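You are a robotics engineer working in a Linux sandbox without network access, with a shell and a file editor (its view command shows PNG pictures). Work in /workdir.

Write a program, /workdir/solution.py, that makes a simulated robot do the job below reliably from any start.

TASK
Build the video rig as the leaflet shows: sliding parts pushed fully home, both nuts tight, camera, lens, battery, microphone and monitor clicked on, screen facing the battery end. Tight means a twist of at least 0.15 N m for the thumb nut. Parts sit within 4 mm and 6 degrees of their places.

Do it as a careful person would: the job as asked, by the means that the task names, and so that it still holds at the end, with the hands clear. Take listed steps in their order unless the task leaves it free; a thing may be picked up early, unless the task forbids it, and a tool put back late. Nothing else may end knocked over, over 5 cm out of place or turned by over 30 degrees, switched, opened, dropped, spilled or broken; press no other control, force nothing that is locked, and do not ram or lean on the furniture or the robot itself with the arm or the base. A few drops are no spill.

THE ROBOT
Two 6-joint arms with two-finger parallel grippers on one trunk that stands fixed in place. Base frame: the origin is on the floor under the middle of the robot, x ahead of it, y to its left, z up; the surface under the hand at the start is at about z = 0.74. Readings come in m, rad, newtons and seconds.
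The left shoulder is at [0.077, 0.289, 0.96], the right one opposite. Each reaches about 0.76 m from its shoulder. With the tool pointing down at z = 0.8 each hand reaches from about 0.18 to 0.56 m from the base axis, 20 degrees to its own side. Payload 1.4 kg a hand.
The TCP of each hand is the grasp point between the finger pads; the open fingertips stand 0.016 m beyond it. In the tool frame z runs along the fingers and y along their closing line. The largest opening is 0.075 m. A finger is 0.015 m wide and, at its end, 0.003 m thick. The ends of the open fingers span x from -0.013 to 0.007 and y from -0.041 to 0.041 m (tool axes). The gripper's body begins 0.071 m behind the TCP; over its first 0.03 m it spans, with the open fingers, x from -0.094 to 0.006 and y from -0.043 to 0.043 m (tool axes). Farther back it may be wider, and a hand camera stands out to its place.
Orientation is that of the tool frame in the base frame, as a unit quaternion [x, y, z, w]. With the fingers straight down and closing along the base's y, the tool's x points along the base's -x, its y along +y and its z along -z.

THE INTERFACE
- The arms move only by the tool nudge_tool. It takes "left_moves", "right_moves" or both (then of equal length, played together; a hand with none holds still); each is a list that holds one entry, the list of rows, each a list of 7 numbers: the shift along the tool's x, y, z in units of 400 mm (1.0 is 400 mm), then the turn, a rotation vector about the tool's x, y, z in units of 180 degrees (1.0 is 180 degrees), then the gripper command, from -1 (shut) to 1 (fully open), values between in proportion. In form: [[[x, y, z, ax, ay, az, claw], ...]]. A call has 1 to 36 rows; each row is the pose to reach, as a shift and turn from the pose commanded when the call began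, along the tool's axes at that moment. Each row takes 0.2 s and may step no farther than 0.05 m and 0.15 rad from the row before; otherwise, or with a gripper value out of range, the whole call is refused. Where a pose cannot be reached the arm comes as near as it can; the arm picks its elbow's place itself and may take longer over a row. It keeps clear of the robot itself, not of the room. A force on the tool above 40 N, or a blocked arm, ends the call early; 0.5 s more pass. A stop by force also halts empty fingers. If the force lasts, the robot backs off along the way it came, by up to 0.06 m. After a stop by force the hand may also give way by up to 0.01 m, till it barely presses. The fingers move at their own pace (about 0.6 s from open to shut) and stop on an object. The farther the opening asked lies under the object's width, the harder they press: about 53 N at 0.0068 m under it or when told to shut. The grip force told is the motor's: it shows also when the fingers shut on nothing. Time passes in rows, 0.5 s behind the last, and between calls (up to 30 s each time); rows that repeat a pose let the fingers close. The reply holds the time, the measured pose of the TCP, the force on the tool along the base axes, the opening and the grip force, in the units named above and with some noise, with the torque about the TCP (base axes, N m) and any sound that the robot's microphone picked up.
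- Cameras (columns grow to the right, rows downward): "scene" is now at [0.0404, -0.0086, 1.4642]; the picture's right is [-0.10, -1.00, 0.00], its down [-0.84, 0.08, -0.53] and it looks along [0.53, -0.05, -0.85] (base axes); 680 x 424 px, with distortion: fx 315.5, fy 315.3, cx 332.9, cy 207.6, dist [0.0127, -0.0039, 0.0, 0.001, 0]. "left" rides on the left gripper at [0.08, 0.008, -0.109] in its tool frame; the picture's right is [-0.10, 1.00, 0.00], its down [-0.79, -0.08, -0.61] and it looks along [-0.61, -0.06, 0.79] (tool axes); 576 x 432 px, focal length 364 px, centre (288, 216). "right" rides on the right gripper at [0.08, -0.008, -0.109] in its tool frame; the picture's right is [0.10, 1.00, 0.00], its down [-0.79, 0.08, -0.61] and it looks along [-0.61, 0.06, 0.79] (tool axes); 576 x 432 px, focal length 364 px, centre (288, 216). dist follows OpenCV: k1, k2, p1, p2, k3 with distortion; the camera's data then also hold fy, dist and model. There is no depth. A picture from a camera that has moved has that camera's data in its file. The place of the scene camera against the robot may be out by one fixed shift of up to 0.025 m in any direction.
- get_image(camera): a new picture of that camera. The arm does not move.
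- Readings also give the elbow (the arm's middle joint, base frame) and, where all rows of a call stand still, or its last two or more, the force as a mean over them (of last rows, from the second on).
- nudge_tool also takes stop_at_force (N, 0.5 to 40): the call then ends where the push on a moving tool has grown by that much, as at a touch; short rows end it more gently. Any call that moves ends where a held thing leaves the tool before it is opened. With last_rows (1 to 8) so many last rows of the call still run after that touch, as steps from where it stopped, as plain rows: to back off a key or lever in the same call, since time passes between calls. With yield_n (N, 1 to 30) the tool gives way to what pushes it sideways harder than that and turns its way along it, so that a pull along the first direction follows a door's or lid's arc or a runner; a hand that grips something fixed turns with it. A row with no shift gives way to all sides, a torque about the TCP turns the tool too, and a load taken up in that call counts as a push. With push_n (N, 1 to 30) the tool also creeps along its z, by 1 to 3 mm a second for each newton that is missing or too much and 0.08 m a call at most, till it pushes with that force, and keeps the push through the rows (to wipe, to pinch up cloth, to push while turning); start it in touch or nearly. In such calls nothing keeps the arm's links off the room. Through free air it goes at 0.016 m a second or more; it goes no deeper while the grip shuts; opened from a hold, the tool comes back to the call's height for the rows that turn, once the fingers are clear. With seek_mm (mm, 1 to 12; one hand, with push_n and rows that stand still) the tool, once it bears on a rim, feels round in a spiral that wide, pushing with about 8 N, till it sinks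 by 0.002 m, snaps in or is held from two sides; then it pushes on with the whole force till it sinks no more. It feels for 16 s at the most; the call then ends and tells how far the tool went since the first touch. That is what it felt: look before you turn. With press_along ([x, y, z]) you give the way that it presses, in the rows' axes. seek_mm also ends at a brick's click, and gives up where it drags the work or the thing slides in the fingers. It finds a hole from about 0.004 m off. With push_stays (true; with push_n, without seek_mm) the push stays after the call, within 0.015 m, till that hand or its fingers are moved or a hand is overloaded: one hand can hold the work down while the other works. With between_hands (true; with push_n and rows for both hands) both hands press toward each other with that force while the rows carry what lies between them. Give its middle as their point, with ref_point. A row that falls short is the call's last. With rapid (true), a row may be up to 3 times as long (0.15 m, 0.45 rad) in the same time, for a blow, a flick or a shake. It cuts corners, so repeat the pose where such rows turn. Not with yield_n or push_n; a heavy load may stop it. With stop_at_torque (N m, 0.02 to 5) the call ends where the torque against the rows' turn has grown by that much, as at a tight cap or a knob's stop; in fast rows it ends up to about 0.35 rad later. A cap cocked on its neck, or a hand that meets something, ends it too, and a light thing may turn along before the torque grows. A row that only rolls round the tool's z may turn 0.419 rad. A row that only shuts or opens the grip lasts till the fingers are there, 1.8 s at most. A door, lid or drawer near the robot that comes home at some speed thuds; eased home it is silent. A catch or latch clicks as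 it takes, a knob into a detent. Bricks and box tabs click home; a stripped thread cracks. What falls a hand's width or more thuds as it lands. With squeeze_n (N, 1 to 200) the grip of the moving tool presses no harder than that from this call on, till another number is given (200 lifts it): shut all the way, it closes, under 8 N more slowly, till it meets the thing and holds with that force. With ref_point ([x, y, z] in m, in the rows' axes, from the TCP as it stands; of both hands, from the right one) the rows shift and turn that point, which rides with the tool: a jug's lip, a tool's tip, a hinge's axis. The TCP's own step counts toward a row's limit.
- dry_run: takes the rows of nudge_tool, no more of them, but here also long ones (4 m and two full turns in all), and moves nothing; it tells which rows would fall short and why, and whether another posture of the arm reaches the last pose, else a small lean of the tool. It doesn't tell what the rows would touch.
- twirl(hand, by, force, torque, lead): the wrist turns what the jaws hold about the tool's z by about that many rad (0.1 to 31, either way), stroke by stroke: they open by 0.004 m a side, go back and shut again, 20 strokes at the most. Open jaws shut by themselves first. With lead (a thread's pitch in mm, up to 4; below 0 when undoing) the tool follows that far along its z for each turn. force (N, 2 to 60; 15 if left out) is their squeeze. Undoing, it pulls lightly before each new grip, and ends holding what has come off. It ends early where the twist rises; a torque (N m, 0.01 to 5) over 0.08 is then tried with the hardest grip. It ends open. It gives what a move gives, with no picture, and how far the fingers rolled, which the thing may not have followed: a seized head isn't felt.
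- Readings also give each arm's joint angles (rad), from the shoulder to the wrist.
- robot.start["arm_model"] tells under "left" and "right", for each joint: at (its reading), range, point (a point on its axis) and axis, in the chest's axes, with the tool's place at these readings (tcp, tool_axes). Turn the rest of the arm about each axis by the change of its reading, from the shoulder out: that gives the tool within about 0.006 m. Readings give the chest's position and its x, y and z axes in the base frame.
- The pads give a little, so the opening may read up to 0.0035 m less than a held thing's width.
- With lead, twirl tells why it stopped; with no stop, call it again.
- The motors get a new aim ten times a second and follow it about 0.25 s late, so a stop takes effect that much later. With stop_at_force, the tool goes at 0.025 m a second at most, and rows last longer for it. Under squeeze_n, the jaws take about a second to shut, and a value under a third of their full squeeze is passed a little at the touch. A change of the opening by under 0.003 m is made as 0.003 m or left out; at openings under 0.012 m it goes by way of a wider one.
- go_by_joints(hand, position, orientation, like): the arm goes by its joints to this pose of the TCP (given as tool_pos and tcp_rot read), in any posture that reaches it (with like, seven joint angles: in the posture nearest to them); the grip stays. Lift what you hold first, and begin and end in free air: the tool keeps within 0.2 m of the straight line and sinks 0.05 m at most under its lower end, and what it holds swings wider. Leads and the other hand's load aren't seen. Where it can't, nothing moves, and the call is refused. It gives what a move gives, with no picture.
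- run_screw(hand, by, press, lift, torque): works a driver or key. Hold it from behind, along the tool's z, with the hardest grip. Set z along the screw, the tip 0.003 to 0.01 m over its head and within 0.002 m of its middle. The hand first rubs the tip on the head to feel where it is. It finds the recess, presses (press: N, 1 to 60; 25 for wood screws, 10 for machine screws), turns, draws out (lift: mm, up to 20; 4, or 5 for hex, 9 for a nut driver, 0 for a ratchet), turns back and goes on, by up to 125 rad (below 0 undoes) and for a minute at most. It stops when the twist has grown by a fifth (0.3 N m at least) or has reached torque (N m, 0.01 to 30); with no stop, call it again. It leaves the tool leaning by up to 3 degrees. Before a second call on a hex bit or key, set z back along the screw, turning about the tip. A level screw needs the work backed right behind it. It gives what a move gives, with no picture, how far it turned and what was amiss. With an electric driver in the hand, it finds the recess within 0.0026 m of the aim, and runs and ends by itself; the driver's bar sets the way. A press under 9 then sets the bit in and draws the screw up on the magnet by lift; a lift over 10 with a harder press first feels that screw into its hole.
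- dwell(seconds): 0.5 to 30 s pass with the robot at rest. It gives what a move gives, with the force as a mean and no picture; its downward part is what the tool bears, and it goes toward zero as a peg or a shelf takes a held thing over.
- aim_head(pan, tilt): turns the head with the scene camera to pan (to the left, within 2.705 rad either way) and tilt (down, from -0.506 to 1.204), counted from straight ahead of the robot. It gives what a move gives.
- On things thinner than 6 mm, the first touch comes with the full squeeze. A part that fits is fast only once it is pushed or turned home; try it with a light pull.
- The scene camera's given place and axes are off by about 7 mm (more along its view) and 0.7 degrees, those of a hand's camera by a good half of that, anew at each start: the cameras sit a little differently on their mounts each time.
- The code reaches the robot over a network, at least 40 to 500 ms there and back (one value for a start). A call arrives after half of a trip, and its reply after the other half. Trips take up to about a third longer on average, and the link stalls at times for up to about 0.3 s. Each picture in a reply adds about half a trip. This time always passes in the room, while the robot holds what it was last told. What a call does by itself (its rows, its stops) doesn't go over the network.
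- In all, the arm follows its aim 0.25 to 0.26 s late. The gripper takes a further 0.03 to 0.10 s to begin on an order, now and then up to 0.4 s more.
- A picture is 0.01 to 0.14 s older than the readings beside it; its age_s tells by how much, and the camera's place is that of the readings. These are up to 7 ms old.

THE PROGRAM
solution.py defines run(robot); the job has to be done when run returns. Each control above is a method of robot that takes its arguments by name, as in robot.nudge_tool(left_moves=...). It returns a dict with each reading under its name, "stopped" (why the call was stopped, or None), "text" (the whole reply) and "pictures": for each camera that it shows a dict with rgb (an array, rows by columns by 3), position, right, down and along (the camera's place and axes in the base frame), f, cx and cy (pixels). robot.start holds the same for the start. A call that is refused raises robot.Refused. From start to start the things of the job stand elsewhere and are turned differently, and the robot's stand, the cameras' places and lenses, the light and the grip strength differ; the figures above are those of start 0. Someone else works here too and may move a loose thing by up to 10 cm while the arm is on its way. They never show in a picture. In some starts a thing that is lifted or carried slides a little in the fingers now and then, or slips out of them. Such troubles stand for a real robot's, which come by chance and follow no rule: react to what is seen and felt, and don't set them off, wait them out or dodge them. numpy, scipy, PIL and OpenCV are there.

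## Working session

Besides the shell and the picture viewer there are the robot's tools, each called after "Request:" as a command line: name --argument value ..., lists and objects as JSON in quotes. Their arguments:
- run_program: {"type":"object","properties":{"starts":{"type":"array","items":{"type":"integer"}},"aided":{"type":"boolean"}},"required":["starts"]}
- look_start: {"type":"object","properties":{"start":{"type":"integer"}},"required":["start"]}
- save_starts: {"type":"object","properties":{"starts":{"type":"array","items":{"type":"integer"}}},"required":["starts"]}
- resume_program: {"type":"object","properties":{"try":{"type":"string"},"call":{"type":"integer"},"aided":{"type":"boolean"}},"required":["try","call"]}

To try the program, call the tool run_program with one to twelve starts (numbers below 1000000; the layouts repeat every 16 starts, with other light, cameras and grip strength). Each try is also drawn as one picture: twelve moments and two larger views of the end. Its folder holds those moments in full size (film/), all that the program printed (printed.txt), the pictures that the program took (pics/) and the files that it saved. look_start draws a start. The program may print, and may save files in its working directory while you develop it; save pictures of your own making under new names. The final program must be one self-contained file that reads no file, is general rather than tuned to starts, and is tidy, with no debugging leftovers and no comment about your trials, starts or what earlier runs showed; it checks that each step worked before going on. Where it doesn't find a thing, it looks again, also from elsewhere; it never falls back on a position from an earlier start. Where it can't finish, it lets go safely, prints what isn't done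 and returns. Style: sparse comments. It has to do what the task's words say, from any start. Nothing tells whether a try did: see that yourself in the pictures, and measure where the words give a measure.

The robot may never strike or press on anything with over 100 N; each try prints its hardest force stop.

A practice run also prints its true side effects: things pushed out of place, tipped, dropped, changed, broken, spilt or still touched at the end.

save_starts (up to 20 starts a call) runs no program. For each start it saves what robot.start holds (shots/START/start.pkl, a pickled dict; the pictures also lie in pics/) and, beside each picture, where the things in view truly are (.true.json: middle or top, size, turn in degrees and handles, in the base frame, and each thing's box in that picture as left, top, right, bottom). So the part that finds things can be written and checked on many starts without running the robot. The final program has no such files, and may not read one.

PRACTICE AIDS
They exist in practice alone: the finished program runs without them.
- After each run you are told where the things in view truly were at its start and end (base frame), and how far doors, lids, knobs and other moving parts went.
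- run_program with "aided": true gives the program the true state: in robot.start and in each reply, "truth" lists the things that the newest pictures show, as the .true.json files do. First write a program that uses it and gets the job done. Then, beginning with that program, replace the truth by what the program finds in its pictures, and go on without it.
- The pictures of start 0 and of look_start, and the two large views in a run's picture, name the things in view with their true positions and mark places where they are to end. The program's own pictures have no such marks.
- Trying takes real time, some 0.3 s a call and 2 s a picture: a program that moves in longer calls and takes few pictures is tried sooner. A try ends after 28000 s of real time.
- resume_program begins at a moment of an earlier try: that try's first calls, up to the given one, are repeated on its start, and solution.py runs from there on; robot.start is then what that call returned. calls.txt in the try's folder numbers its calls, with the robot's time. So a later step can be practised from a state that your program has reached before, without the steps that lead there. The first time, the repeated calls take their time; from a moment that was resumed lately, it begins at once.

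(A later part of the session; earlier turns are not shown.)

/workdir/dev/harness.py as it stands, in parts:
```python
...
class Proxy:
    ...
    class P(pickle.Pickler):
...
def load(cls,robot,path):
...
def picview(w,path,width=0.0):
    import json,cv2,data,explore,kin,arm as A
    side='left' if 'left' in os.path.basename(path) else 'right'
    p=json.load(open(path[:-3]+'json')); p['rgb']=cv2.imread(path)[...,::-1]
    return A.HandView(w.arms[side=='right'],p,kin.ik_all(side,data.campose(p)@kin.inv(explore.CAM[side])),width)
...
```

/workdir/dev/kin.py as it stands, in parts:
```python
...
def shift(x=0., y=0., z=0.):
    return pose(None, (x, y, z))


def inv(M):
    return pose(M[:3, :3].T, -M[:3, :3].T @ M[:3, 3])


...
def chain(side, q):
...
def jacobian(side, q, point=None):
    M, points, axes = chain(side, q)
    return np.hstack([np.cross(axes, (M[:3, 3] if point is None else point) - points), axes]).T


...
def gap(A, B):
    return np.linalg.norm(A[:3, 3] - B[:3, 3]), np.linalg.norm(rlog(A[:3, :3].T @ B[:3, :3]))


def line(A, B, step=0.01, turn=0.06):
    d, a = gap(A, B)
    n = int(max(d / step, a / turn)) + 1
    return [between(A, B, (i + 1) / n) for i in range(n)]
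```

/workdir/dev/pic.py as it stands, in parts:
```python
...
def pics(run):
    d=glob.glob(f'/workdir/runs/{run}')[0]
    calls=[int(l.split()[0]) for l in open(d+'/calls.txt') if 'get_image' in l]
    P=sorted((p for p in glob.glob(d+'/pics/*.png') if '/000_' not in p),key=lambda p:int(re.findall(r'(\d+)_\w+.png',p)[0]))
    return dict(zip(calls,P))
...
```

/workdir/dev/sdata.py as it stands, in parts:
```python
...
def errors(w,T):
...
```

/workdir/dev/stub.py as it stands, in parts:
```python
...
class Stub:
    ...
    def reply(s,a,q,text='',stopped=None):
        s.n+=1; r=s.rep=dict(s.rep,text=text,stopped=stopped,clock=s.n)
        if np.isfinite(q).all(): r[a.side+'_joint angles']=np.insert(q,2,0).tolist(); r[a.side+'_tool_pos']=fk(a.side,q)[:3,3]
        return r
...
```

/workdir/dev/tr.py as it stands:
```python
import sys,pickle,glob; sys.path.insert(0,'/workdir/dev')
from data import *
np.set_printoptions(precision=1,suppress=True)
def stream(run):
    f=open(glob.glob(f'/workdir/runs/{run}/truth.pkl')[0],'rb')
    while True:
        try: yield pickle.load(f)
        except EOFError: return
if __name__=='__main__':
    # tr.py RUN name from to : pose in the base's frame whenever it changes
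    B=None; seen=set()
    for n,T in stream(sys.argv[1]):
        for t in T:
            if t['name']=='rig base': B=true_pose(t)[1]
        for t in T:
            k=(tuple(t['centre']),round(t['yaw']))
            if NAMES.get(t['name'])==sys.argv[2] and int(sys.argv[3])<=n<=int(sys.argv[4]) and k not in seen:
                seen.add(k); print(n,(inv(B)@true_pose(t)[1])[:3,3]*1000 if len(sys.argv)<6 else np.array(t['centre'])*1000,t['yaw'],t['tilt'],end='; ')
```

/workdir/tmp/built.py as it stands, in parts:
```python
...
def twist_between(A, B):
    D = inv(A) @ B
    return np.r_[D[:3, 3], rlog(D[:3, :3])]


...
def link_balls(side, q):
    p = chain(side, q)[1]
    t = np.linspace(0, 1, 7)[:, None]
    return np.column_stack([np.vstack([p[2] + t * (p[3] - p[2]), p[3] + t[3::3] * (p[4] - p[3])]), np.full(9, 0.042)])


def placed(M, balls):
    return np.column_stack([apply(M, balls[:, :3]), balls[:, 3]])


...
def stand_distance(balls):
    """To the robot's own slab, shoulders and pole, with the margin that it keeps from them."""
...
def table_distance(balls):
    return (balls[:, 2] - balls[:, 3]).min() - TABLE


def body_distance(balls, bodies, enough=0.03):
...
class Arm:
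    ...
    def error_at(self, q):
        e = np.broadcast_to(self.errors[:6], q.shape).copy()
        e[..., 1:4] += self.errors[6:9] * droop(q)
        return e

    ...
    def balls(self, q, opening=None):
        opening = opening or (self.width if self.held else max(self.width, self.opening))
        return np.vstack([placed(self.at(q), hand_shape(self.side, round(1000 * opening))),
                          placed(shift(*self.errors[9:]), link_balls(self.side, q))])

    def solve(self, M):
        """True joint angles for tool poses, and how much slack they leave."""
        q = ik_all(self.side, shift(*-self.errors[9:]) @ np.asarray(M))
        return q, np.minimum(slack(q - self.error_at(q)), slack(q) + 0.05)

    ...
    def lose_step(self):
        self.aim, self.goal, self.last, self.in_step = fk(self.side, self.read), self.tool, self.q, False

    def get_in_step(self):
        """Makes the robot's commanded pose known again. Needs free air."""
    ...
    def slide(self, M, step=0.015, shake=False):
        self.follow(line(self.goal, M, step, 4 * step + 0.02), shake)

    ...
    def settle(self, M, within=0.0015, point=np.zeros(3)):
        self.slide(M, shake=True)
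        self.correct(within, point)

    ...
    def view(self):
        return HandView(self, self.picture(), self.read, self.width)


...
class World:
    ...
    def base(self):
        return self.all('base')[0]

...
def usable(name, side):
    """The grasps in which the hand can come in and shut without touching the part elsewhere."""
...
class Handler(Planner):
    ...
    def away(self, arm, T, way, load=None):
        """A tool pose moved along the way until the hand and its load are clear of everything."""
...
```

```bash
cd /workdir/dev; export OMP_NUM_THREADS=1 OPENBLAS_NUM_THREADS=1; sed -n 75,155p kin.py; cat > /workdir/tmp/a.py <<'E'
import sys; sys.path.insert(0,'/workdir/dev')
from harness import *
from job import *
from tr import stream
np.set_printoptions(precision=2)
w=load(Builder,None,'/workdir/runs/040_start71/ck_02rod.pkl')
t=w.all('focus')[0]; arm=w.arms[0]
for g in usable('focus','left'):
    T=t.M@g.entry; q,room=arm.solve(T)
    tilt=np.degrees(np.arccos(-(t.M@g.G)[2,2].round(6)))
    if room>0.03 and 29<tilt<46:
        arm.opening=g.opening
        A=w.away(arm,T,-T[:3,2]); print(round(tilt),gap(A,T))
        for M in line(A,T,0.015,0.08):
            q,room=arm.solve(M); r=q-arm.error_at(q)
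            J=jacobian('left',r); F=np.abs(np.linalg.inv(J.T)[:3])@[0.4,1.2,1,.15,.09,.09]
            b=arm.balls(q,g.opening)
            print(r,round(float(room),2),F,round(table_distance(b)*1000),[(x.name,round(body_distance(b,[(x.model,x.M)],0.08)*1000)) for x in w.things if body_distance(b,[(x.model,x.M)],0.08)<0.08])
E
python /workdir/tmp/a.py; python tr.py 040_start71 matte 0 260 x
```

```text
def unit(v):
    v = np.asarray(v, float)
    return v / np.linalg.norm(v)


def wrap(a):
    return (a + PI) % (2 * PI) - PI


DOWN = np.diag([-1., 1, -1])
SIDE = {'left': 1, 'right': -1}
UPPER, FORE, FORE_BEND, WRIST = 0.264, 0.25224, 0.24017, 0.0741
HAND = np.array([0.044, 0, 0.1662])
Q_MIN = np.array([-2.58, -1.535, 0.035, -1.535, 0.035, -2.059])
Q_MAX = np.array([3.01, 2.059, 3.054, 1.535, 3.106, 2.059])


def root(side):
    return np.array([0.06, 0.3 * SIDE[side], 0.96])


def chain(side, q):
    s = SIDE[side]
    R1 = rz(-s * q[0])
    p2 = root(side) + 0.02 * R1[:, 0]
    p3 = p2 + R1 @ ry(q[1])[:, 2] * UPPER
    p4 = p3 + R1 @ ry(q[1] + q[2] - FORE_BEND)[:, 2] * FORE
    R4 = R1 @ ry(q[1] + q[2] + q[3])
    p5 = p4 + R4[:, 2] * WRIST
    R6 = R4 @ rx(-s * (q[4] - PI / 2)) @ rz(-s * q[5])
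    points = np.array([root(side), p2, p3, p4, p5, p5])
    axes = np.array([-s * Z, R1[:, 1], R1[:, 1], R1[:, 1], -s * R4[:, 0], -s * R6[:, 2]])
    return pose(R6, p5 + R6 @ HAND), points, axes


def fk(side, q):
    return chain(side, q)[0]


def jacobian(side, q, point=None):
    M, points, axes = chain(side, q)
    return np.hstack([np.cross(axes, (M[:3, 3] if point is None else point) - points), axes]).T


def ik_all(side, M):
    """Joint angles for a stack of tool poses; NaN where the wrist is out of reach."""
    s, R = SIDE[side], M[..., :3, :3]
    w = M[..., :3, 3] - R @ HAND - root(side)
    az = np.arctan2(w[..., 1], w[..., 0])
    c, n = np.cos(az)[..., None], np.sin(az)[..., None]
    out, across, up = c * R[..., 0, :] + n * R[..., 1, :], c * R[..., 1, :] - n * R[..., 0, :], R[..., 2, :]
    pitch = np.arctan2(out[..., 2], up[..., 2]) % (2 * PI)
    first = np.cos(pitch)[..., None] * out - np.sin(pitch)[..., None] * up
    yaw, roll = -np.arcsin(np.clip(across[..., 2], -1, 1)), np.arctan2(-first[..., 1], first[..., 0])
    r = np.hypot(w[..., 0], w[..., 1]) - 0.02 - WRIST * np.sin(pitch)
    h = w[..., 2] - WRIST * np.cos(pitch)
    c = (r * r + h * h - UPPER ** 2 - FORE ** 2) / (2 * UPPER * FORE)
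    bend = np.arccos(np.where(np.abs(c) < 1, c, np.nan))
    q2 = np.arctan2(r, h) - np.arctan2(FORE * np.sin(bend), UPPER + FORE * c)
    q3 = bend + FORE_BEND
    return np.stack([-s * az, q2, q3, wrap(pitch - q2 - q3), PI / 2 - s * yaw, -s * roll], -1)


def slack(q):
    """How far the joints are from their limits and the elbow from being straight."""
    room = np.minimum(np.minimum(q - Q_MIN, Q_MAX - q).min(-1), (q[..., 2] - FORE_BEND - 0.2) / 2)
    return np.nan_to_num(room, nan=-1.0)


def between(A, B, t):
    return pose(A[:3, :3] @ rexp(t * rlog(A[:3, :3].T @ B[:3, :3])), A[:3, 3] + t * (B[:3, 3] - A[:3, 3]))


def gap(A, B):
    return np.linalg.norm(A[:3, 3] - B[:3, 3]), np.linalg.norm(rlog(A[:3, :3].T @ B[:3, :3]))


def line(A, B, step=0.01, turn=0.06):
    d, a = gap(A, B)
    n = int(max(d / step, a / turn)) + 1
    return [between(A, B, (i + 1) / n) for i in range(n)]
30 (np.float64(0.07500000000000002), np.float64(0.0))
[-0.09  1.06  0.93  0.72  1.24 -0.93] 0.25 [19.05  3.59  3.74] 59 [('focus', 5), ('matte', 14), ('filter', 26)]
[-0.08  1.1   0.89  0.71  1.24 -0.92] 0.22 [20.3   3.58  3.65] 49 [('filter rest', 77), ('focus', 5), ('matte', 15), ('filter', 26)]
[-0.08  1.15  0.84  0.71  1.25 -0.92] 0.2 [21.97  3.59  3.57] 38 [('filter rest', 70), ('focus', 5), ('matte', 21), ('filter', 29)]
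[-0.07  1.2   0.78  0.72  1.25 -0.91] 0.17 [24.32  3.67  3.49] 28 [('filter rest', 64), ('focus', 5), ('matte', 26), ('filter', 31)]
[-0.06  1.26  0.71  0.73  1.25 -0.9 ] 0.13 [27.95  3.83  3.41] 17 [('filter rest', 59), ('focus', 5), ('matte', 33), ('filter', 35)]
[-0.06  1.32  0.62  0.75  1.26 -0.9 ] 0.09 [34.49  4.22  3.34] 7 [('filter rest', 56), ('focus', 5), ('matte', 37), ('filter', 41)]
45 (np.float64(0.11), np.float64(0.0))
[-0.18  0.87  1.32  0.37  0.99 -0.87] 0.44 [12.53  4.36  3.64] 74 [('filter rest', 56), ('focus', 15), ('matte', 3), ('filter', -7)]
[-0.17  0.92  1.28  0.35  1.   -0.86] 0.42 [12.95  4.22  3.54] 65 [('filter rest', 48), ('focus', 4), ('matte', 1), ('filter', -6)]
[-0.15  0.96  1.24  0.35  1.01 -0.85] 0.4 [13.45  4.08  3.45] 55 [('filter rest', 41), ('focus', 1), ('matte', 3), ('filter', 1)]
[-0.14  1.01  1.19  0.34  1.02 -0.84] 0.38 [14.06  3.96  3.35] 46 [('filter rest', 38), ('focus', 1), ('matte', 7), ('filter', 10)]
[-0.13  1.05  1.14  0.34  1.03 -0.82] 0.35 [14.8   3.85  3.24] 36 [('filter rest', 35), ('focus', 1), ('matte', 15), ('filter', 19)]
[-0.11  1.1   1.08  0.34  1.03 -0.81] 0.32 [15.75  3.76  3.13] 27 [('filter rest', 36), ('focus', 2), ('matte', 24), ('filter', 28)]
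[-0.1   1.16  1.02  0.35  1.04 -0.8 ] 0.29 [16.99  3.7   3.01] 18 [('filter rest', 39), ('focus', 2), ('matte', 33), ('filter', 37)]
[-0.09  1.21  0.94  0.36  1.05 -0.79] 0.25 [18.7   3.67  2.87] 8 [('filter rest', 42), ('focus', 1), ('matte', 31), ('filter', 47)]
1 [526. 291. 794.] -15.0 0; 
```

```bash
cd /workdir; cat > solution.py <<'E'
import sys,os; sys.path.insert(0,'/workdir/dev')
from harness import *
import harness; harness.CAP=9000
from job import *
def run(robot):
    w=load(Builder,robot,'/workdir/runs/040_start71/ck_02rod.pkl')
    t=w.all('focus')[0]; arm=w.arms[0]
    g=[g for g in usable('focus','left') if arm.solve(t.M@g.entry)[1]>0.03 and 40<np.degrees(np.arccos(-(t.M@g.G)[2,2].round(6)))<46][0]
    arm.opening=g.opening; arm.lose_step(); arm.get_in_step()
    T=t.M@g.entry
    def show(tag): print(tag,twist_between(arm.goal,arm.tool)*1000,arm.force,np.array(arm.reply['left_moment'])*100,round(table_distance(arm.balls(arm.q))*1000,1))
    try:
        for k in range(8):
            arm.slide(T@shift(z=-0.02+0.005*k),0.003); show(-20+5*k)
        arm.view()
        for k in range(4):
            arm.slide(T@shift(z=-0.08),shake=True)
            try: arm.settle(T@shift(z=0.003*k),0.02)
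            except Trouble as e: print(e); arm.slide(T@shift(z=-0.05)); arm.get_in_step()
            show(f'fast {k}')
    except Trouble as e: print(e)
E
```

```text
(no output)
```

Request:
resume_program --try "040_start71" --call 190 --aided true

```text
start 71: the program ran to its end; ended at 443 s after 18 calls; force stops 0; side effects: wj focus is still touched; picture: runs/041_start71/film.png
truly, at the start (base frame, m): rig base middle [0.388, -0.017, 0.769], turned 18.0 degrees; support rod middle [0.328, 0.334, 0.759], turned -172.0 degrees; support rod middle [0.377, 0.341, 0.759], turned -172.0 degrees; focus unit middle [0.662, 0.322, 0.774], turned -146.0 degrees; matte box middle [0.526, 0.291, 0.794], turned -15.0 degrees; filter frame middle [0.516, 0.465, 0.795], turned -60.0 degrees; top plate middle [0.545, -0.201, 0.749], turned -19.0 degrees; box camera middle [0.38, -0.215, 0.769], turned 171.0 degrees; camera lens middle [0.409, 0.153, 0.77], turned -160.0 degrees; rig battery middle [0.438, -0.337, 0.756], turned -171.0 degrees; thumb nut middle [0.611, -0.091, 0.748], turned 102.0 degrees; thumb nut middle [0.527, 0.147, 0.748], turned -92.0 degrees; camera microphone middle [0.623, 0.027, 0.755], turned 108.0 degrees; camera monitor middle [0.541, -0.417, 0.752], turned -116.0 degrees; rod rest middle [0.353, 0.338, 0.749], turned -82.0 degrees; filter rest middle [0.516, 0.465, 0.755], turned -60.0 degrees
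truly, at the end (base frame, m): rig base middle [0.413, -0.039, 0.769], turned -43.0 degrees; support rod middle [0.311, 0.017, 0.771], turned -43.0 degrees; support rod middle [0.352, 0.061, 0.771], turned -43.0 degrees; focus unit middle [0.664, 0.319, 0.775], turned -144.0 degrees; matte box middle [0.525, 0.291, 0.794], turned -13.0 degrees; top plate middle [0.545, -0.201, 0.749], turned -19.0 degrees; box camera middle [0.38, -0.215, 0.769], turned 171.0 degrees; camera lens middle [0.409, 0.153, 0.77], turned -160.0 degrees; rig battery middle [0.438, -0.337, 0.756], turned -171.0 degrees; thumb nut middle [0.611, -0.091, 0.748], turned 102.0 degrees; thumb nut middle [0.527, 0.147, 0.748], turned -92.0 degrees; camera microphone middle [0.623, 0.027, 0.755], turned 108.0 degrees; camera monitor middle [0.541, -0.417, 0.752], turned -116.0 degrees; filter rest middle [0.518, 0.466, 0.755], turned -60.0 degrees; leaflet middle [0.812, 0.021, 0.873], turned -84.0 degrees; lens rest middle [0.41, 0.157, 0.746], turned -70.0 degrees
-20 [ 1.4 -3.7 -2.1  8.6  5.3 -3.7] [-14.   -1.    2.8] [ -2.   2. -11.] 21.8
-15 [ 1.8 -2.6 -1.9  8.1  2.7 -3.1] [-8.5 -0.6  1.9] [-3.  2. -7.] 18.2
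-10 [ 1.  -2.5 -2.1  8.   0.7 -2. ] [-8.3 -0.5  1.5] [-3.  1. -5.] 15.5
-5 [ 0.7 -1.8 -2.7  5.7 -0.1 -0.6] [-9.7 -0.8  2.1] [-2. -5. -8.] 12.8
0 [ 0.6 -2.6 -1.5  6.2 -1.  -1.1] [-9.4  0.1  2.4] [ 0. -2. -6.] 8.5
5 [-2.4  1.5 -4.  -2.4 -7.6  2.9] [-8.7 -0.3  3.1] [-4. -3. -8.] 9.4
10 [-6.   5.3 -5.  -6.5 -9.3  6.3] [-10.5  -0.4   3.3] [ 5. -5. -1.] 9.7
15 [ -8.3   7.5  -7.5 -10.7 -15.5  12. ] [-9.  -0.3  3.4] [ 1. -5. -8.] 9.8
fast 0 [-1.5  0.4 -0.6 -0.9  0.7  1.5] [ 2.9  0.  -1.1] [ 2.  2. -1.] 9.7
fast 1 [-6.2  3.  -4.3 -6.8 -7.6  9.3] [-5.5 -0.7  0.9] [-2.  0. -2.] 13.7
fast 2 [-5.6  2.8 -2.6 -7.  -9.5 11.8] [-1.7 -0.6  1.1] [6. 1. 0.] 10.0
fast 3 [ -8.3   4.7  -2.  -13.  -14.1  12.2] [2.1 0.5 1. ] [ 6.  5. -2.] 9.6
```

```bash
cd /workdir/dev; export OMP_NUM_THREADS=1 OPENBLAS_NUM_THREADS=1; awk '$1>=30 && $1<=46' ../runs/040_start71/log.txt | cut -c1-170; echo; awk '$1>=468' ../runs/040_start71/log.txt | grep -v " push \| host \| rig " | cut -c1-150; python tr.py 040_start71 battery 0 700 x; echo;  python tr.py 040_start71 filter 0 800 x
```

```text
38 DONE survey real 339 cpu 53 mem 215 sim 76
38 site 9.3 inf [389. -16.  18.] [420. -40. -50.] ['camera']
38 camera right 4.2 [ 371.7 -480.4  785. ] 30
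41   see camera 0.51 0.97 [ 0.4 -0.2 -2.8  6.1  1.9 32.8] [0.0]
42 TROUBLE the right arm cannot reach
43 site 8.1 inf [389. -16.  18.] [420. -40. -50.] []
46   see base 0.72 0.86 [-1.6 -2.5  3.4  4.6 -1.2 -3.1] []

471   fitted matte 0.70 0.94 1.00 depth 59.0 of 60.2 [-1.1 -0.7 -1.6 -1.1 -5.3  6.1]
471     [ov41]
471 DONE matte real 1513 cpu 101 mem 358 sim 1013
471 battery right 1.9 [ 370. -440.  740.] 45
476   see battery 0.41 1.00 [ -1.6   5.9  13.5 -34.6 -25.6   0.4] [-0.004, -0.035, 0.057]
476     [ov42]
476 TROUBLE the battery lies the other way round
477 battery right 2.9 [ 370. -440.  740.] 45
480   see battery 0.74 1.00 [-1.6  8.9 -2.8 10.3  5.1  1.2] [0.03, 0.042, 0.026]
480 TROUBLE the battery lies the other way round
481 battery right 2.9 [ 370.  -469.9  756. ] 0
484   see battery 0.22 1.00 [ 2.2  1.8 -0.1 29.2  6.9 -3.1] [0.014, -0.011, 0.013]
484     [ov43]
484 TROUBLE the battery is not where it was
492   found battery [ 438.  -343.1  756. ] was [ 440.3 -343.6  756. ] [-1.  0.  0.]
492 battery right 2.9 [ 370.  -469.9  756. ] 0
495   see battery 0.62 1.00 [ 1.7  0.  -0.6  4.8 -2.2  0.6] [-0.014, -0.014, -0.014]
499   grip battery 55.7 56.0 [ 0.4 -0.2  1.2]
500   weight 3.4
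501   hold battery 0.67/0.84 0.67/0.84 0.66/0.84 151 [ 0.2 -0.2  0.6  0.7 -6.3  0. ]
503   hold battery 0.59/0.84 0.59/0.84 0.58/0.84 151 [ 0.1 -0.3  0.6  1.  -2.5  0.5]
506   down [ 0.6  1.3 -1.  -1.1  1.3  6. ]
510   see battery 0.63 1.00 [ 0.2 -0.6  1.1  0.6 -0.5  0.7] [-0.018, -0.022, -0.022]
510 battery right 2.9 [ 370.  -409.9  756. ] 0
513   see battery 0.62 1.00 [ 0.5 -0.   0.4  0.2 -0.   1. ] [-0.017, -0.021, -0.021]
516   grip battery 55.7 56.0 [ 0.7 -0.6  1. ]
517   weight 4.3
518   hold battery 0.58/0.81 0.58/0.81 0.58/0.81 149 [ 0.8 -0.2  0.2  1.6 -2.8 -0.6]
520   hold battery 0.60/0.80 0.60/0.80 0.60/0.80 149 [ 0.7 -0.1  0.3  2.1 -2.7 -1. ]
523   down [ 0.3  1.7 -0.4  1.9  3.6  5. ]
527   see battery 0.64 1.00 [ 0.5 -0.5 -0.1 -2.  -1.8  0.1] [-0.018, -0.021, -0.022]
527 battery right 2.9 [ 426.5 -362.7  756. ] 0
530   see battery 0.64 1.00 [ 0.9 -0.  -0.2  0.  -0.9 -0.3] [-0.017, -0.021, -0.022]
533   grip battery 55.7 56.0 [-0.2 -0.4  0. ]
534   weight 3.5
535   hold battery 0.60/0.90 0.60/0.89 0.60/0.89 151 [ 0.2 -0.2  0.3  1.2 -3.3  0. ]
537   hold battery 0.61/0.85 0.61/0.86 0.61/0.86 151 [ 0.2 -0.2  0.4  0.2 -5.6 -1.3]
540   down [ 1.1  0.8 -0.9 -1.8  1.6  4.7]
544   see battery 0.65 1.00 [ 0.5  0.   0.5  1.4 -2.7  3.9] [-0.017, -0.021, -0.021]
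544 battery right 2.9 [ 381.5 -317.7  756. ] 0
547   see battery 0.65 1.00 [ 1.   0.3 -0.2  1.3 -1.9  3.1] [-0.018, -0.022, -0.02]
551   grip battery 55.7 56.0 [ 0.2 -0.6  0.9]
552   weight 2.8
553   hold battery 0.60/0.83 0.60/0.84 0.60/0.84 151 [-0.  -0.2  0.4  2.3 -3.9 -0.1]
555   hold battery 0.60/0.87 0.60/0.88 0.60/0.88 151 [-0.  -0.1  0.4  2.3 -4.1 -0.7]
558   down [ 0.1  0.8 -1.5 -0.4  6.1  5.1]
562   see battery 0.67 1.00 [ 0.3  0.1  1.7 -2.2 -2.8  2.7] [-0.017, -0.021, -0.019]
562 battery left 2.3 [490. 325. 740.] 45
567   see battery 0.22 1.00 [ 4.6  4.8 -1.7  0.  -8.6  9.5] [-0.069, -0.079, -0.073]
567     [ov44]
572 TROUBLE the hand does not get to the battery
573 battery right 2.9 [ 486.5 -332.7  756. ] 0
578   see battery 0.01 1.00 [ -1.   -7.4   3.7 -27.9   3.4   4. ] [-0.013, -0.019, -0.021]
578     [ov45]
578 TROUBLE the battery is not where it was
585   found battery [ 351.7 -236.3  756. ] was [ 368.3 -291.5  756. ] [1. 0. 0.]
585 battery right 1.9 [ 370. -230.  740.] 45
589   see battery 0.70 1.00 [ 0.3 -1.4 -2.1  7.9  0.4  0.2] [0.015, 0.016, 0.007]
594   grip battery 55.7 56.0 [ 0.1 -1.3  0.2]
595   weight 1.4
596   hold battery 0.77/0.91 0.79/0.91 0.79/0.91 91 [ 0.7 -0.1  0.2 -0.7 -1.9  0.2]
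598 TEXT the right forearm leant on something, up to 7 N 16
599   hold battery 0.81/0.95 0.80/0.96 0.79/0.96 95 [ 0.5 -0.1  0.2 -1.4 -5.8  0.9]
601 TEXT the right forearm leant on something, up to 38 N 12
601 TEXT hardest press of base, trunk or arm so far: 34 N 12
602 TEXT the right forearm leant on something, up to 30 N 6
602 TEXT hardest press of base, trunk or arm so far: 34 N 6
602   down [ 12.2 -11.8  17.8 -59.7 -81.8 -14.5]
602 TROUBLE the battery does not get down
603 TEXT the right forearm leant on something, up to 28 N 3
603 TEXT hardest press of base, trunk or arm so far: 34 N 3
604 TEXT the right forearm leant on something, up to 28 N 5
604 TEXT hardest press of base, trunk or arm so far: 34 N 5
605   hold battery 0.82/0.95 0.84/0.96 0.85/0.95 91 [ 0.5 -0.1  0.2 -1.4 -6.7  0.9]
606 TEXT hardest press of base, trunk or arm so far: 34 N 14
607   hold battery 0.82/0.96 0.84/0.96 0.78/0.96 89 [ 0.4 -0.1  0.2 -1.7 -6.7  0.9]
608 TEXT hardest press of base, trunk or arm so far: 34 N 1
609 TEXT hardest press of base, trunk or arm so far: 34 N 12
610 TEXT hardest press of base, trunk or arm so far: 34 N 6
610   down [  1.6   1.3  -0.6  -3.2 -11.9  -6.3]
611 TEXT hardest press of base, trunk or arm so far: 34 N 3
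612 TEXT hardest press of base, trunk or arm so far: 34 N 1
613 TEXT hardest press of base, trunk or arm so far: 34 N 7
614   see battery 0.64 1.00 [ 1.  -0.  -0.4  1.6 -3.4  0.1] [-0.087, -0.128, -0.124]
614 battery right 0.0 False 0
616 TEXT hardest press of base, trunk or arm so far: 34 N 18
617   see battery 0.61 1.00 [-1.5 -1.  -0.5 -3.7  2.8 -9. ] [-0.064, -0.083, -0.073]
618 TEXT hardest press of base, trunk or arm so far: 34 N 1
619 TEXT hardest press of base, trunk or arm so far: 34 N 12
620 TEXT hardest press of base, trunk or arm so far: 34 N 8
621 TEXT hardest press of base, trunk or arm so far: 34 N 1
621   grip battery 55.7 56.0 [-0.2  1.1  0.9]
622 TEXT hardest press of base, trunk or arm so far: 34 N 12
622   weight 2.5
623   hold battery 0.60/0.88 0.61/0.88 0.61/0.88 169 [ 0.4 -0.2  0.1  0.   5.1 -2.3]
624 TEXT hardest press of base, trunk or arm so far: 34 N 31
625 TEXT hardest press of base, trunk or arm so far: 34 N 18
626   hold battery 0.59/0.71 0.59/0.69 0.59/0.70 136 [ 0.1 -0.1  0.2 -0.3 -5.   0.3]
626     [ov46]
626     [ov47]
627 TEXT hardest press of base, trunk or arm so far: 34 N 2
628 TEXT hardest press of base, trunk or arm so far: 34 N 9
629 TEXT hardest press of base, trunk or arm so far: 34 N 8
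630   hold battery 0.60/0.81 0.60/0.80 0.60/0.81 113 [-0.  -0.3  0.3  0.4  0.1  0.5]
630     [ov48]
631 TEXT hardest press of base, trunk or arm so far: 34 N 9
632 TEXT hardest press of base, trunk or arm so far: 34 N 8
633 TEXT hardest press of base, trunk or arm so far: 34 N 3
634 TEXT hardest press of base, trunk or arm so far: 34 N 9
635 TEXT hardest press of base, trunk or arm so far: 34 N 8
636 TEXT hardest press of base, trunk or arm so far: 34 N 8
637 TEXT hardest press of base, trunk or arm so far: 34 N 9
638 TEXT hardest press of base, trunk or arm so far: 34 N 18
639 TEXT hardest press of base, trunk or arm so far: 34 N 8
640 TEXT hardest press of base, trunk or arm so far: 34 N 17
641 TEXT hardest press of base, trunk or arm so far: 34 N 5
642 TEXT hardest press of base, trunk or arm so far: 34 N 5
643 TEXT hardest press of base, trunk or arm so far: 34 N 5
644 TEXT hardest press of base, trunk or arm so far: 34 N 5
645 TEXT heard: snap 15
645 TEXT hardest press of base, trunk or arm so far: 34 N 15
646 TEXT hardest press of base, trunk or arm so far: 34 N 4
647 TEXT hardest press of base, trunk or arm so far: 34 N 6
648 TEXT hardest press of base, trunk or arm so far: 34 N 3
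649 TEXT hardest press of base, trunk or arm so far: 34 N 1
650 TEXT hardest press of base, trunk or arm so far: 34 N 5
651   fitted battery 0.75 0.92 0.84 depth 12.4 of 11.3 [ 0.2  0.1 -1.1 -1.6  2.8  0.8]
651     [ov49]
651 DONE battery real 1959 cpu 117 mem 358 sim 1389
651 filter left 0.5 False 12
652 TEXT hardest press of base, trunk or arm so far: 34 N 20
654 TEXT hardest press of base, trunk or arm so far: 34 N 22
655   see filter 0.01 0.92 [   1.    -6.5   -3.9    4.5  -16.5 -216.9] []
655     [ov50]
655 TROUBLE the filter is not where it was
656 TEXT hardest press of base, trunk or arm so far: 34 N 4
657 TEXT hardest press of base, trunk or arm so far: 34 N 7
659 TEXT hardest press of base, trunk or arm so far: 34 N 20
661 TEXT hardest press of base, trunk or arm so far: 34 N 8
662   not found filter rest [519.5 466.5 754.9] was [519.5 466.5 754.9] [0. 0. 1.]
662   not found filter [519.5 466.5 794.9] was [519.5 466.5 794.9] [0. 0. 1.]
663 TEXT hardest press of base, trunk or arm so far: 34 N 19
665 TEXT hardest press of base, trunk or arm so far: 34 N 32
666 TEXT hardest press of base, trunk or arm so far: 34 N 1
668 TEXT hardest press of base, trunk or arm so far: 34 N 14
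670 TEXT hardest press of base, trunk or arm so far: 34 N 11
672 TEXT hardest press of base, trunk or arm so far: 34 N 15
674 TEXT hardest press of base, trunk or arm so far: 34 N 5
676 TEXT hardest press of base, trunk or arm so far: 34 N 27
677 TEXT hardest press of base, trunk or arm so far: 34 N 8
679 TEXT hardest press of base, trunk or arm so far: 34 N 9
681 TEXT hardest press of base, trunk or arm so far: 34 N 21
682 TEXT hardest press of base, trunk or arm so far: 34 N 15
684 TEXT hardest press of base, trunk or arm so far: 34 N 32
685 TEXT hardest press of base, trunk or arm so far: 34 N 1
687 TEXT hardest press of base, trunk or arm so far: 34 N 14
689 TEXT hardest press of base, trunk or arm so far: 34 N 11
691 TEXT hardest press of base, trunk or arm so far: 34 N 15
693 TEXT hardest press of base, trunk or arm so far: 34 N 5
695 TEXT hardest press of base, trunk or arm so far: 34 N 27
696 TEXT hardest press of base, trunk or arm so far: 34 N 8
698 TEXT hardest press of base, trunk or arm so far: 34 N 8
699   not found filter rest [519.5 466.5 754.9] was [519.5 466.5 754.9] [0. 0. 1.]
699   not found filter [519.5 466.5 794.9] was [519.5 466.5 794.9] [0. 0. 1.]
700 TEXT hardest press of base, trunk or arm so far: 34 N 21
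701 TEXT hardest press of base, trunk or arm so far: 34 N 23
703 TEXT hardest press of base, trunk or arm so far: 34 N 32
705 TEXT hardest press of base, trunk or arm so far: 34 N 20
706   not found filter [519.5 466.5 794.9] was [519.5 466.5 794.9] [0. 0. 1.]
707 TEXT hardest press of base, trunk or arm so far: 34 N 16
709 TEXT hardest press of base, trunk or arm so far: 34 N 29
710 TEXT hardest press of base, trunk or arm so far: 34 N 6
712 TEXT hardest press of base, trunk or arm so far: 34 N 16
714 TEXT hardest press of base, trunk or arm so far: 34 N 10
716 TEXT hardest press of base, trunk or arm so far: 34 N 14
718 TEXT hardest press of base, trunk or arm so far: 34 N 7
720 TEXT hardest press of base, trunk or arm so far: 34 N 29
721 TEXT hardest press of base, trunk or arm so far: 34 N 9
723 TEXT hardest press of base, trunk or arm so far: 34 N 7
725 TEXT hardest press of base, trunk or arm so far: 34 N 19
726 TEXT hardest press of base, trunk or arm so far: 34 N 13
728 TEXT hardest press of base, trunk or arm so far: 34 N 29
729 TEXT hardest press of base, trunk or arm so far: 34 N 6
731 TEXT hardest press of base, trunk or arm so far: 34 N 16
733 TEXT hardest press of base, trunk or arm so far: 34 N 10
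735 TEXT hardest press of base, trunk or arm so far: 34 N 13
737 TEXT hardest press of base, trunk or arm so far: 34 N 6
739 TEXT hardest press of base, trunk or arm so far: 34 N 29
740 TEXT hardest press of base, trunk or arm so far: 34 N 9
742 TEXT hardest press of base, trunk or arm so far: 34 N 7
743   not found filter [519.5 466.5 794.9] was [519.5 466.5 794.9] [0. 0. 1.]
743 filter left 0.6 False 12
744 TEXT hardest press of base, trunk or arm so far: 34 N 19
746 TEXT hardest press of base, trunk or arm so far: 34 N 22
747   see filter 0.01 0.87 [   0.4   -5.6   -4.    11.6   -5.  -365.5] []
747     [ov51]
747 TROUBLE the filter is not where it was
748 TEXT hardest press of base, trunk or arm so far: 34 N 4
749 TEXT hardest press of base, trunk or arm so far: 34 N 16
751 TEXT hardest press of base, trunk or arm so far: 34 N 19
753 TEXT hardest press of base, trunk or arm so far: 34 N 11
754   not found filter [519.5 466.5 794.9] was [519.5 466.5 794.9] [0. 0. 1.]
755 TEXT hardest press of base, trunk or arm so far: 34 N 17
757 TEXT hardest press of base, trunk or arm so far: 34 N 32
759 TEXT hardest press of base, trunk or arm so far: 34 N 15
761 TEXT hardest press of base, trunk or arm so far: 34 N 11
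763 TEXT hardest press of base, trunk or arm so far: 34 N 15
765 TEXT hardest press of base, trunk or arm so far: 34 N 4
767 TEXT hardest press of base, trunk or arm so far: 34 N 30
768 TEXT hardest press of base, trunk or arm so far: 34 N 3
770 TEXT hardest press of base, trunk or arm so far: 34 N 8
772 TEXT hardest press of base, trunk or arm so far: 34 N 20
773 TEXT hardest press of base, trunk or arm so far: 34 N 14
775 TEXT hardest press of base, trunk or arm so far: 34 N 32
777 TEXT hardest press of base, trunk or arm so far: 34 N 15
779 TEXT hardest press of base, trunk or arm so far: 34 N 11
781 TEXT hardest press of base, trunk or arm so far: 34 N 15
783 TEXT hardest press of base, trunk or arm so far: 34 N 3
785 TEXT hardest press of base, trunk or arm so far: 34 N 30
786 TEXT hardest press of base, trunk or arm so far: 34 N 3
788 TEXT hardest press of base, trunk or arm so far: 34 N 8
789   not found filter [519.5 466.5 794.9] was [519.5 466.5 794.9] [0. 0. 1.]
790 TEXT hardest press of base, trunk or arm so far: 34 N 20
791 TEXT hardest press of base, trunk or arm so far: 34 N 10
793 TEXT hardest press of base, trunk or arm so far: 34 N 22
795 TEXT hardest press of base, trunk or arm so far: 34 N 11
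796   not found filter [519.5 466.5 794.9] was [519.5 466.5 794.9] [0. 0. 1.]
797 TEXT hardest press of base, trunk or arm so far: 34 N 15
799 TEXT hardest press of base, trunk or arm so far: 34 N 31
801 TEXT hardest press of base, trunk or arm so far: 34 N 12
803 TEXT hardest press of base, trunk or arm so far: 34 N 10
805 TEXT hardest press of base, trunk or arm so far: 34 N 16
807 TEXT hardest press of base, trunk or arm so far: 34 N 3
809 TEXT hardest press of base, trunk or arm so far: 34 N 28
810 TEXT hardest press of base, trunk or arm so far: 34 N 9
812 TEXT hardest press of base, trunk or arm so far: 34 N 8
814 TEXT hardest press of base, trunk or arm so far: 34 N 20
815 TEXT hardest press of base, trunk or arm so far: 34 N 15
817 TEXT hardest press of base, trunk or arm so far: 34 N 31
819 TEXT hardest press of base, trunk or arm so far: 34 N 11
821 TEXT hardest press of base, trunk or arm so far: 34 N 10
823 TEXT hardest press of base, trunk or arm so far: 34 N 16
825 TEXT hardest press of base, trunk or arm so far: 34 N 3
827 TEXT hardest press of base, trunk or arm so far: 34 N 28
828 TEXT hardest press of base, trunk or arm so far: 34 N 9
830 TEXT hardest press of base, trunk or arm so far: 34 N 8
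831   not found filter [519.5 466.5 794.9] was [519.5 466.5 794.9] [0. 0. 1.]
831 TROUBLE the filter is nowhere to be seen
831 STOPPED the filter is nowhere to be seen
832 TEXT hardest press of base, trunk or arm so far: 34 N 4
833 TEXT hardest press of base, trunk or arm so far: 34 N 20
1 [ 438. -337.  756.] -171.0 90; 499 [ 438. -337.  756.] 53.0 90; 500 [ 438. -337.  789.] 176.0 90; 502 [ 369. -431.  788.] 39.0 90; 504 [ 368. -430.  788.] 11.0 90; 505 [ 369. -431.  759.] 34.0 90; 506 [ 369. -431.  756.] 24.0 90; 508 [ 369. -431.  756.] 90.0 90; 516 [ 369. -431.  756.] 178.0 90; 517 [ 367. -432.  788.] -36.0 90; 519 [ 368. -372.  790.] 42.0 90; 522 [ 369. -372.  759.] 84.0 90; 523 [ 368. -373.  756.] 58.0 90; 524 [ 368. -372.  756.] 59.0 90; 525 [ 368. -373.  756.] 90.0 90; 533 [ 368. -373.  756.] -87.0 90; 534 [ 367. -373.  788.] -9.0 90; 536 [ 414. -328.  791.] 107.0 90; 538 [ 415. -328.  791.] 119.0 91; 539 [ 415. -328.  758.] 99.0 91; 540 [ 414. -329.  756.] 95.0 91; 542 [ 414. -328.  756.] 113.0 90; 551 [ 413. -329.  756.] 20.0 90; 552 [ 415. -330.  790.] 96.0 90; 554 [ 368. -283.  788.] 85.0 91; 557 [ 368. -284.  758.] 87.0 91; 558 [ 369. -285.  757.] 103.0 91; 560 [ 368. -284.  756.] 113.0 90; 565 [ 352. -233.  756.] 114.0 90; 594 [ 351. -233.  756.] -151.0 90; 595 [ 351. -233.  791.] -19.0 90; 597 [ 356. -240.  829.] 92.0 23; 598 [ 374. -225.  808.] 112.0 1; 601 [ 379. -221.  804.] 112.0 3; 602 [ 377. -213.  791.] 112.0 6; 604 [ 376. -214.  820.] 112.0 6; 606 [ 341. -165.  804.] 135.0 0; 609 [ 341. -166.  772.] 135.0 0; 610 [ 340. -166.  770.] 135.0 1; 622 [ 339. -166.  804.] 135.0 0; 624 [398. -99. 957.] -17.0 10; 625 [444. -66. 851.] -44.0 1; 626 [445. -66. 851.] -44.0 1; 627 [442. -68. 839.] -44.0 1; 628 [438. -74. 830.] -44.0 1; 629 [439. -73. 833.] -44.0 1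; 631 [440. -74. 829.] -44.0 1; 632 [441. -73. 828.] -44.0 1; 633 [441. -74. 832.] -44.0 1; 634 [445. -69. 833.] -44.0 1; 635 [444. -69. 832.] -44.0 1; 636 [444. -68. 833.] -44.0 1; 637 [445. -68. 828.] -44.0 1; 638 [444. -68. 824.] -44.0 1; 639 [445. -68. 824.] -44.0 0; 640 [444. -68. 822.] -44.0 1; 641 [445. -68. 822.] -44.0 0; 644 [445. -68. 821.] -44.0 0; 645 [445. -68. 817.] -43.0 0; 
1 [516. 465. 795.] -60.0 0; 191 [559. 468. 753.] 108.0 101; 
```

```bash
cd /workdir/dev; export OMP_NUM_THREADS=1 OPENBLAS_NUM_THREADS=1; for d in ../runs/040*; do sed -i '/hardest press/d' $d/log.txt; done; grep "leant" ../runs/040*/log.txt | cut -c9-120; cat pic.py; cat data.py | head -50
```

```text
040_start68/log.txt:1072 TEXT the right forearm leant on something, up to 5 N 12
040_start68/log.txt:1075 TEXT the right forearm leant on something, up to 28 N 12
040_start68/log.txt:1076 TEXT the right forearm leant on something, up to 33 N 6
040_start68/log.txt:1077 TEXT the right forearm leant on something, up to 32 N 3
040_start68/log.txt:1078 TEXT the right forearm leant on something, up to 31 N 4
040_start71/log.txt:598 TEXT the right forearm leant on something, up to 7 N 16
040_start71/log.txt:601 TEXT the right forearm leant on something, up to 38 N 12
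040_start71/log.txt:602 TEXT the right forearm leant on something, up to 30 N 6
040_start71/log.txt:603 TEXT the right forearm leant on something, up to 28 N 3
040_start71/log.txt:604 TEXT the right forearm leant on something, up to 28 N 5
040_start78/log.txt:982 TEXT the right forearm leant on something, up to 8 N 34
040_start78/log.txt:984 TEXT the right forearm leant on something, up to 11 N 9
040_start78/log.txt:986 TEXT the right forearm leant on something, up to 11 N 9
040_start78/log.txt:988 TEXT the right forearm leant on something, up to 11 N 9
040_start78/log.txt:989 TEXT the right forearm leant on something, up to 18 N 11
040_start78/log.txt:990 TEXT the right forearm leant on something, up to 24 N 8
040_start78/log.txt:991 TEXT the right forearm leant on something, up to 25 N 8
040_start78/log.txt:992 TEXT the right forearm leant on something, up to 10 N 4
040_start78/log.txt:994 TEXT the right forearm leant on something, up to 12 N 26
import sys,glob,re
def pics(run):
    d=glob.glob(f'/workdir/runs/{run}')[0]
    calls=[int(l.split()[0]) for l in open(d+'/calls.txt') if 'get_image' in l]
    P=sorted((p for p in glob.glob(d+'/pics/*.png') if '/000_' not in p),key=lambda p:int(re.findall(r'(\d+)_\w+.png',p)[0]))
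    return dict(zip(calls,P))
if __name__=='__main__':
    P=pics(sys.argv[1]); print(*[P[min(P,key=lambda k:abs(k-int(c)))] for c in sys.argv[2:]])
import sys; sys.path.insert(0,'/workdir/dev')
import pickle
from hand import *
from explore import truths,CAM
NAMES={'rig base':'base','support rod':'rod','focus unit':'focus','matte box':'matte','filter frame':'filter','top plate':'plate','box camera':'camera','camera lens':'lens','rig battery':'battery','thumb nut':'nut','camera microphone':'mic','camera monitor':'monitor','rod rest':'rod rest','lens rest':'lens rest','filter rest':'filter rest'}
def campose(p): return pose(Rot.from_matrix(np.array([p['right'],p['down'],p['along']]).T).as_matrix(),p['position'])
def true_pose(t):
    n=NAMES[t['name']]; y=np.radians(t['yaw']); k=np.radians(t['tilt']); R=rz(y)
    if t['tilt']>45:
        if n in('camera','mic'): R=R@rx(k)
        if n=='rod': R=rz(y-PI/2)
        if n=='lens': R=rz(y+PI/2)
        if n=='battery': R=R@ry(k)
        if n=='monitor': R=R@ry(k)@rz(PI)
    return n,pose(R,np.array(t['centre'])-R@MODELS[n].centre)
import functools
@functools.cache
def mount(s,side):
    d=pickle.load(open(f'/workdir/shots/{s}/start.pkl','rb'))
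    return find_mount(side,[(View(d['pictures'][side]),0.075)],CAM[side])
@functools.cache
def open_block(s,side):
    d=pickle.load(open(f'/workdir/shots/{s}/start.pkl','rb'))
    return hand_depth(d['pictures'][side],side,0.075,mount(s,side))
def draw(view,bodies,sc=2,crop=None,gamma=0.55,others=True):
    im=cv2.resize((255*(view.rgb[...,::-1]/255)**gamma).astype(np.uint8),None,fx=sc,fy=sc,interpolation=cv2.INTER_CUBIC)
    pts=[]
    for k,(m,M) in enumerate(bodies):
        e=Edges(view,m,M,[b for j,b in enumerate(bodies) if j!=k] if others else [],5)
        if e.n<8: continue
        w=e.match(M,0.8)[3]
        for uv,ww in zip(e.uv,w):
            x,y=np.rint((uv+0.5)*sc-0.5).astype(int); im[y:y+2,x:x+2]=(0,255,0) if ww>0.4 else (255,0,255)
        if crop==k: pts=e.uv
    if crop is not None and len(pts):
        lo,hi=pts.min(0),pts.max(0); c=(lo+hi)/2*sc; h=(hi-lo).max()*sc*0.55+8
        im=cv2.getRectSubPix(im,(int(2*h),int(2*h)),tuple(map(float,c)))
    return im[::-1,::-1].copy()
def sheet(ims,out,cols=4,size=400):
    ims=[cv2.resize(i,(size,int(size*ims[0].shape[0]/ims[0].shape[1])),interpolation=cv2.INTER_AREA) for i in ims]
    while len(ims)%cols: ims.append(ims[0]*0)
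    cv2.imwrite(out,np.vstack([np.hstack(ims[i:i+cols]) for i in range(0,len(ims),cols)]))
def views(name,starts=(1,12)):
    for s in starts:
        log=pickle.load(open(f'/workdir/runs/006_start{s}/log.pkl','rb'))
        th=[true_pose(t) for t in truths(s) if t['name'] in NAMES]
        for i,l in enumerate(log):
            if name is None or NAMES[l['name']]==name:
                yield s,i,l,View(l['pic'],open_block(s,l['side'])),inv(campose(l['pic'])@inv(CAM[l['side']])@mount(s,l['side'])),th
```

```bash
cd /workdir/dev; export OMP_NUM_THREADS=1 OPENBLAS_NUM_THREADS=1; awk '$1>=1060 && $1<=1082' ../runs/040_start68/log.txt | cut -c1-150; echo; awk '$1>=976 && $1<=998' ../runs/040_start78/log.txt | cut -c1-150; cat > where.py <<'E'
# where.py RUN ck call.. : arm posture at the pictures of these calls
from harness import *
from job import *
from pic import pics
w=load(Builder,None,f'/workdir/runs/{sys.argv[1]}/ck_{sys.argv[2]}*.pkl'); P=pics(sys.argv[1])
print('base',w.base.M[:3,3]*1000,np.degrees(np.arctan2(w.base.M[1,0],w.base.M[0,0])))
for c in sys.argv[3:]:
    k=min(P,key=lambda k:abs(k-int(c))); v=picview(w,P[k]); a=v.arm; q=v.read+a.error_at(v.read)
    L=placed(shift(*a.errors[9:]),link_balls(a.side,q)); H=a.balls(q,0.05)
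    print(k,P[k][-14:],'q',v.read*100,'tool',a.at(q)[:3,3]*1000,'\n  points',(chain(a.side,q)[1][2:5]+a.errors[9:]).ravel()*1000,'table',round(table_distance(L)*1000),'stand',round(stand_distance(L)*1000),
      [(t.name,round(body_distance(L,[(t.model,t.M)],.06)*1000),round(body_distance(H,[(t.model,t.M)],.06)*1000)) for t in w.things if body_distance(H,[(t.model,t.M)],.06)<.06])
E
python where.py 040_start71 06 599 605; python where.py 040_start68 11 1073 1079; python where.py 040_start78 11 983 985 987
```

```text
1062   found mic [ 250.9 -160.7  767.9] was [ 250.5 -121.4  767.9] [0.5 0.  0.9]
1062 mic right 1.3 [ 295.  -220.3  750.3] 29
1066   see mic 0.67 1.00 [  0.7  -3.2  -3.  -12.3  -2.3   9.5] []
1069   grip mic 29.5 30.0 [0.  1.2 0.3]
1070   weight 4.5
1071   hold mic 0.53/0.64 0.59/0.64 0.60/0.64 192 [ 0.2 -0.3  1.1 -3.3 -7.3 -6.4]
1072 TEXT the right forearm leant on something, up to 5 N 12
1073   hold mic 0.54/0.70 0.61/0.69 0.60/0.67 193 [ 0.2 -0.3  1.2 -2.8 -6.4 -6.5]
1075 TEXT the right forearm leant on something, up to 28 N 12
1076 TEXT the right forearm leant on something, up to 33 N 6
1076   down [ 9.8 -4.1 23.9 -6.8 19.1  4.9]
1076 TROUBLE the mic does not get down
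1077 TEXT the right forearm leant on something, up to 32 N 3
1078 TEXT the right forearm leant on something, up to 31 N 4
1079   hold mic 0.54/0.70 0.58/0.70 0.58/0.70 197 [ 0.3 -0.3  0.8 -4.6 -8.8 -5.4]
1081   hold mic 0.51/0.67 0.58/0.67 0.58/0.66 193 [ 0.3 -0.3  0.9 -2.4 -7.3 -4.5]

978   rig 0.55 0.78 424 [  3.8  -1.2   1.8  -3.1 -13.6  -3.1] 1
978   fitted mic 0.74 0.95 1.00 depth 8.3 of 8.8 [ 1.4 -1.1  0.6  4.3 29.4 -2. ]
978     [ov81]
978 DONE mic real 3629 cpu 169 mem 319 sim 2353
978 monitor right 3.3 [ 463.9 -470.   782. ] 34
982 TEXT the right forearm leant on something, up to 8 N 34
983   see monitor 0.56 0.99 [ 2.1 -0.  -5.9 15.3 -8.8 -7. ] []
984 TEXT the right forearm leant on something, up to 11 N 9
985   see monitor 0.56 0.96 [ 2.5  0.2 -5.3 15.4 -7.6 -7.3] []
986 TEXT the right forearm leant on something, up to 11 N 9
987   see monitor 0.56 0.96 [ 2.   0.1 -4.3 13.  -6.2 -5.2] []
988 TEXT the right forearm leant on something, up to 11 N 9
989 TEXT the right forearm leant on something, up to 18 N 11
990 TEXT the right forearm leant on something, up to 24 N 8
991 TEXT the right forearm leant on something, up to 25 N 8
991 TROUBLE the right arm stopped in row 8 (right hand): the arm was blocked (forearm on something outside); the commanded pose is now the measured on
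992 TEXT the right forearm leant on something, up to 10 N 4
992 monitor right 3.3 [ 417.  -501.4  782. ] 34
994 TEXT the right forearm leant on something, up to 12 N 26
996   see monitor 0.55 0.99 [ 1.7  2.9 -2.8 -6.1 -7.   1.5] []
base [415.1 -40.9 740. ] -44.15268330776479
599 /654_right.png q [  70.4   65.3  200.6   74.2  230.4 -106.6] tool [ 371.6 -228.5  821.5] 
  points [ 203.7 -185.9 1169.5  330.1  -78.2  979.6  314.2  -91.8  908.6] table 127 stand 72 [('base', 60, 36), ('camera', 51, 45), ('rod', 60, 55)]
605 /660_right.png q [  70.3   57.7  200.1   75.4  224.1 -107.4] tool [ 373.6 -219.   834.4] 
  points [ 191.4 -196.6 1181.1  329.1  -79.5 1005.1  317.   -89.9  932.8] table 151 stand 75 [('base', 60, 40), ('camera', 60, 35)]
base [381.    4.2 740. ] -89.12031249020617
1073 1140_right.png q [ 75.4  57.3 208.   81.4 197.6 -77.5] tool [ 292.6 -215.4  800.9] 
  points [ 190.6 -190.  1182.3  312.4  -76.7  992.7  292.7  -95.1  923.7] table 142 stand 68 [('base', 60, 48), ('plate', 58, 58), ('battery', 60, 45), ('mic', 60, 18)]
1079 1146_right.png q [ 75.6  48.8 206.8  89.6 194.9 -77.9] tool [ 290.5 -211.9  825.8] 
  points [ 176.2 -203.1 1193.9  310.8  -77.5 1021.5  291.9  -95.1  952. ] table 170 stand 67 [('base', 60, 59), ('plate', 60, 52), ('battery', 60, 45), ('mic', 60, 40)]
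base [342.5   2.3 740. ] -109.2709415204005
983 1047_right.png q [ 69.   70.  190.8  98.9 196.1 -78. ] tool [ 304.9 -216.8  799. ] 
  points [ 202.1 -182.2 1164.2  337.7  -71.   982.8  313.6  -90.8  915.6] table 134 stand 70 [('base', 60, 34), ('plate', 24, 24), ('battery', 37, 31), ('mic', 60, 49), ('monitor', 60, 25), ('nut', 58, 58)]
985 1049_right.png q [ 69.1  69.5 192.   96.5 195.9 -78.2] tool [ 305.2 -215.6  796.3] 
  points [ 201.2 -182.5 1164.9  335.5  -71.9  982.2  312.3  -91.   914.5] table 133 stand 69 [('base', 60, 33), ('plate', 24, 24), ('battery', 36, 30), ('mic', 60, 48), ('monitor', 60, 22), ('nut', 58, 58)]
987 1051_right.png q [ 69.3  69.3 192.5  95.8 196.  -77.6] tool [ 305.  -215.3  795.8] 
  points [ 200.7 -182.6 1165.3  334.5  -72.1  982.3  311.6  -91.   914.4] table 132 stand 69 [('base', 60, 33), ('plate', 24, 24), ('battery', 36, 30), ('mic', 60, 48), ('monitor', 60, 22), ('nut', 58, 58)]
```

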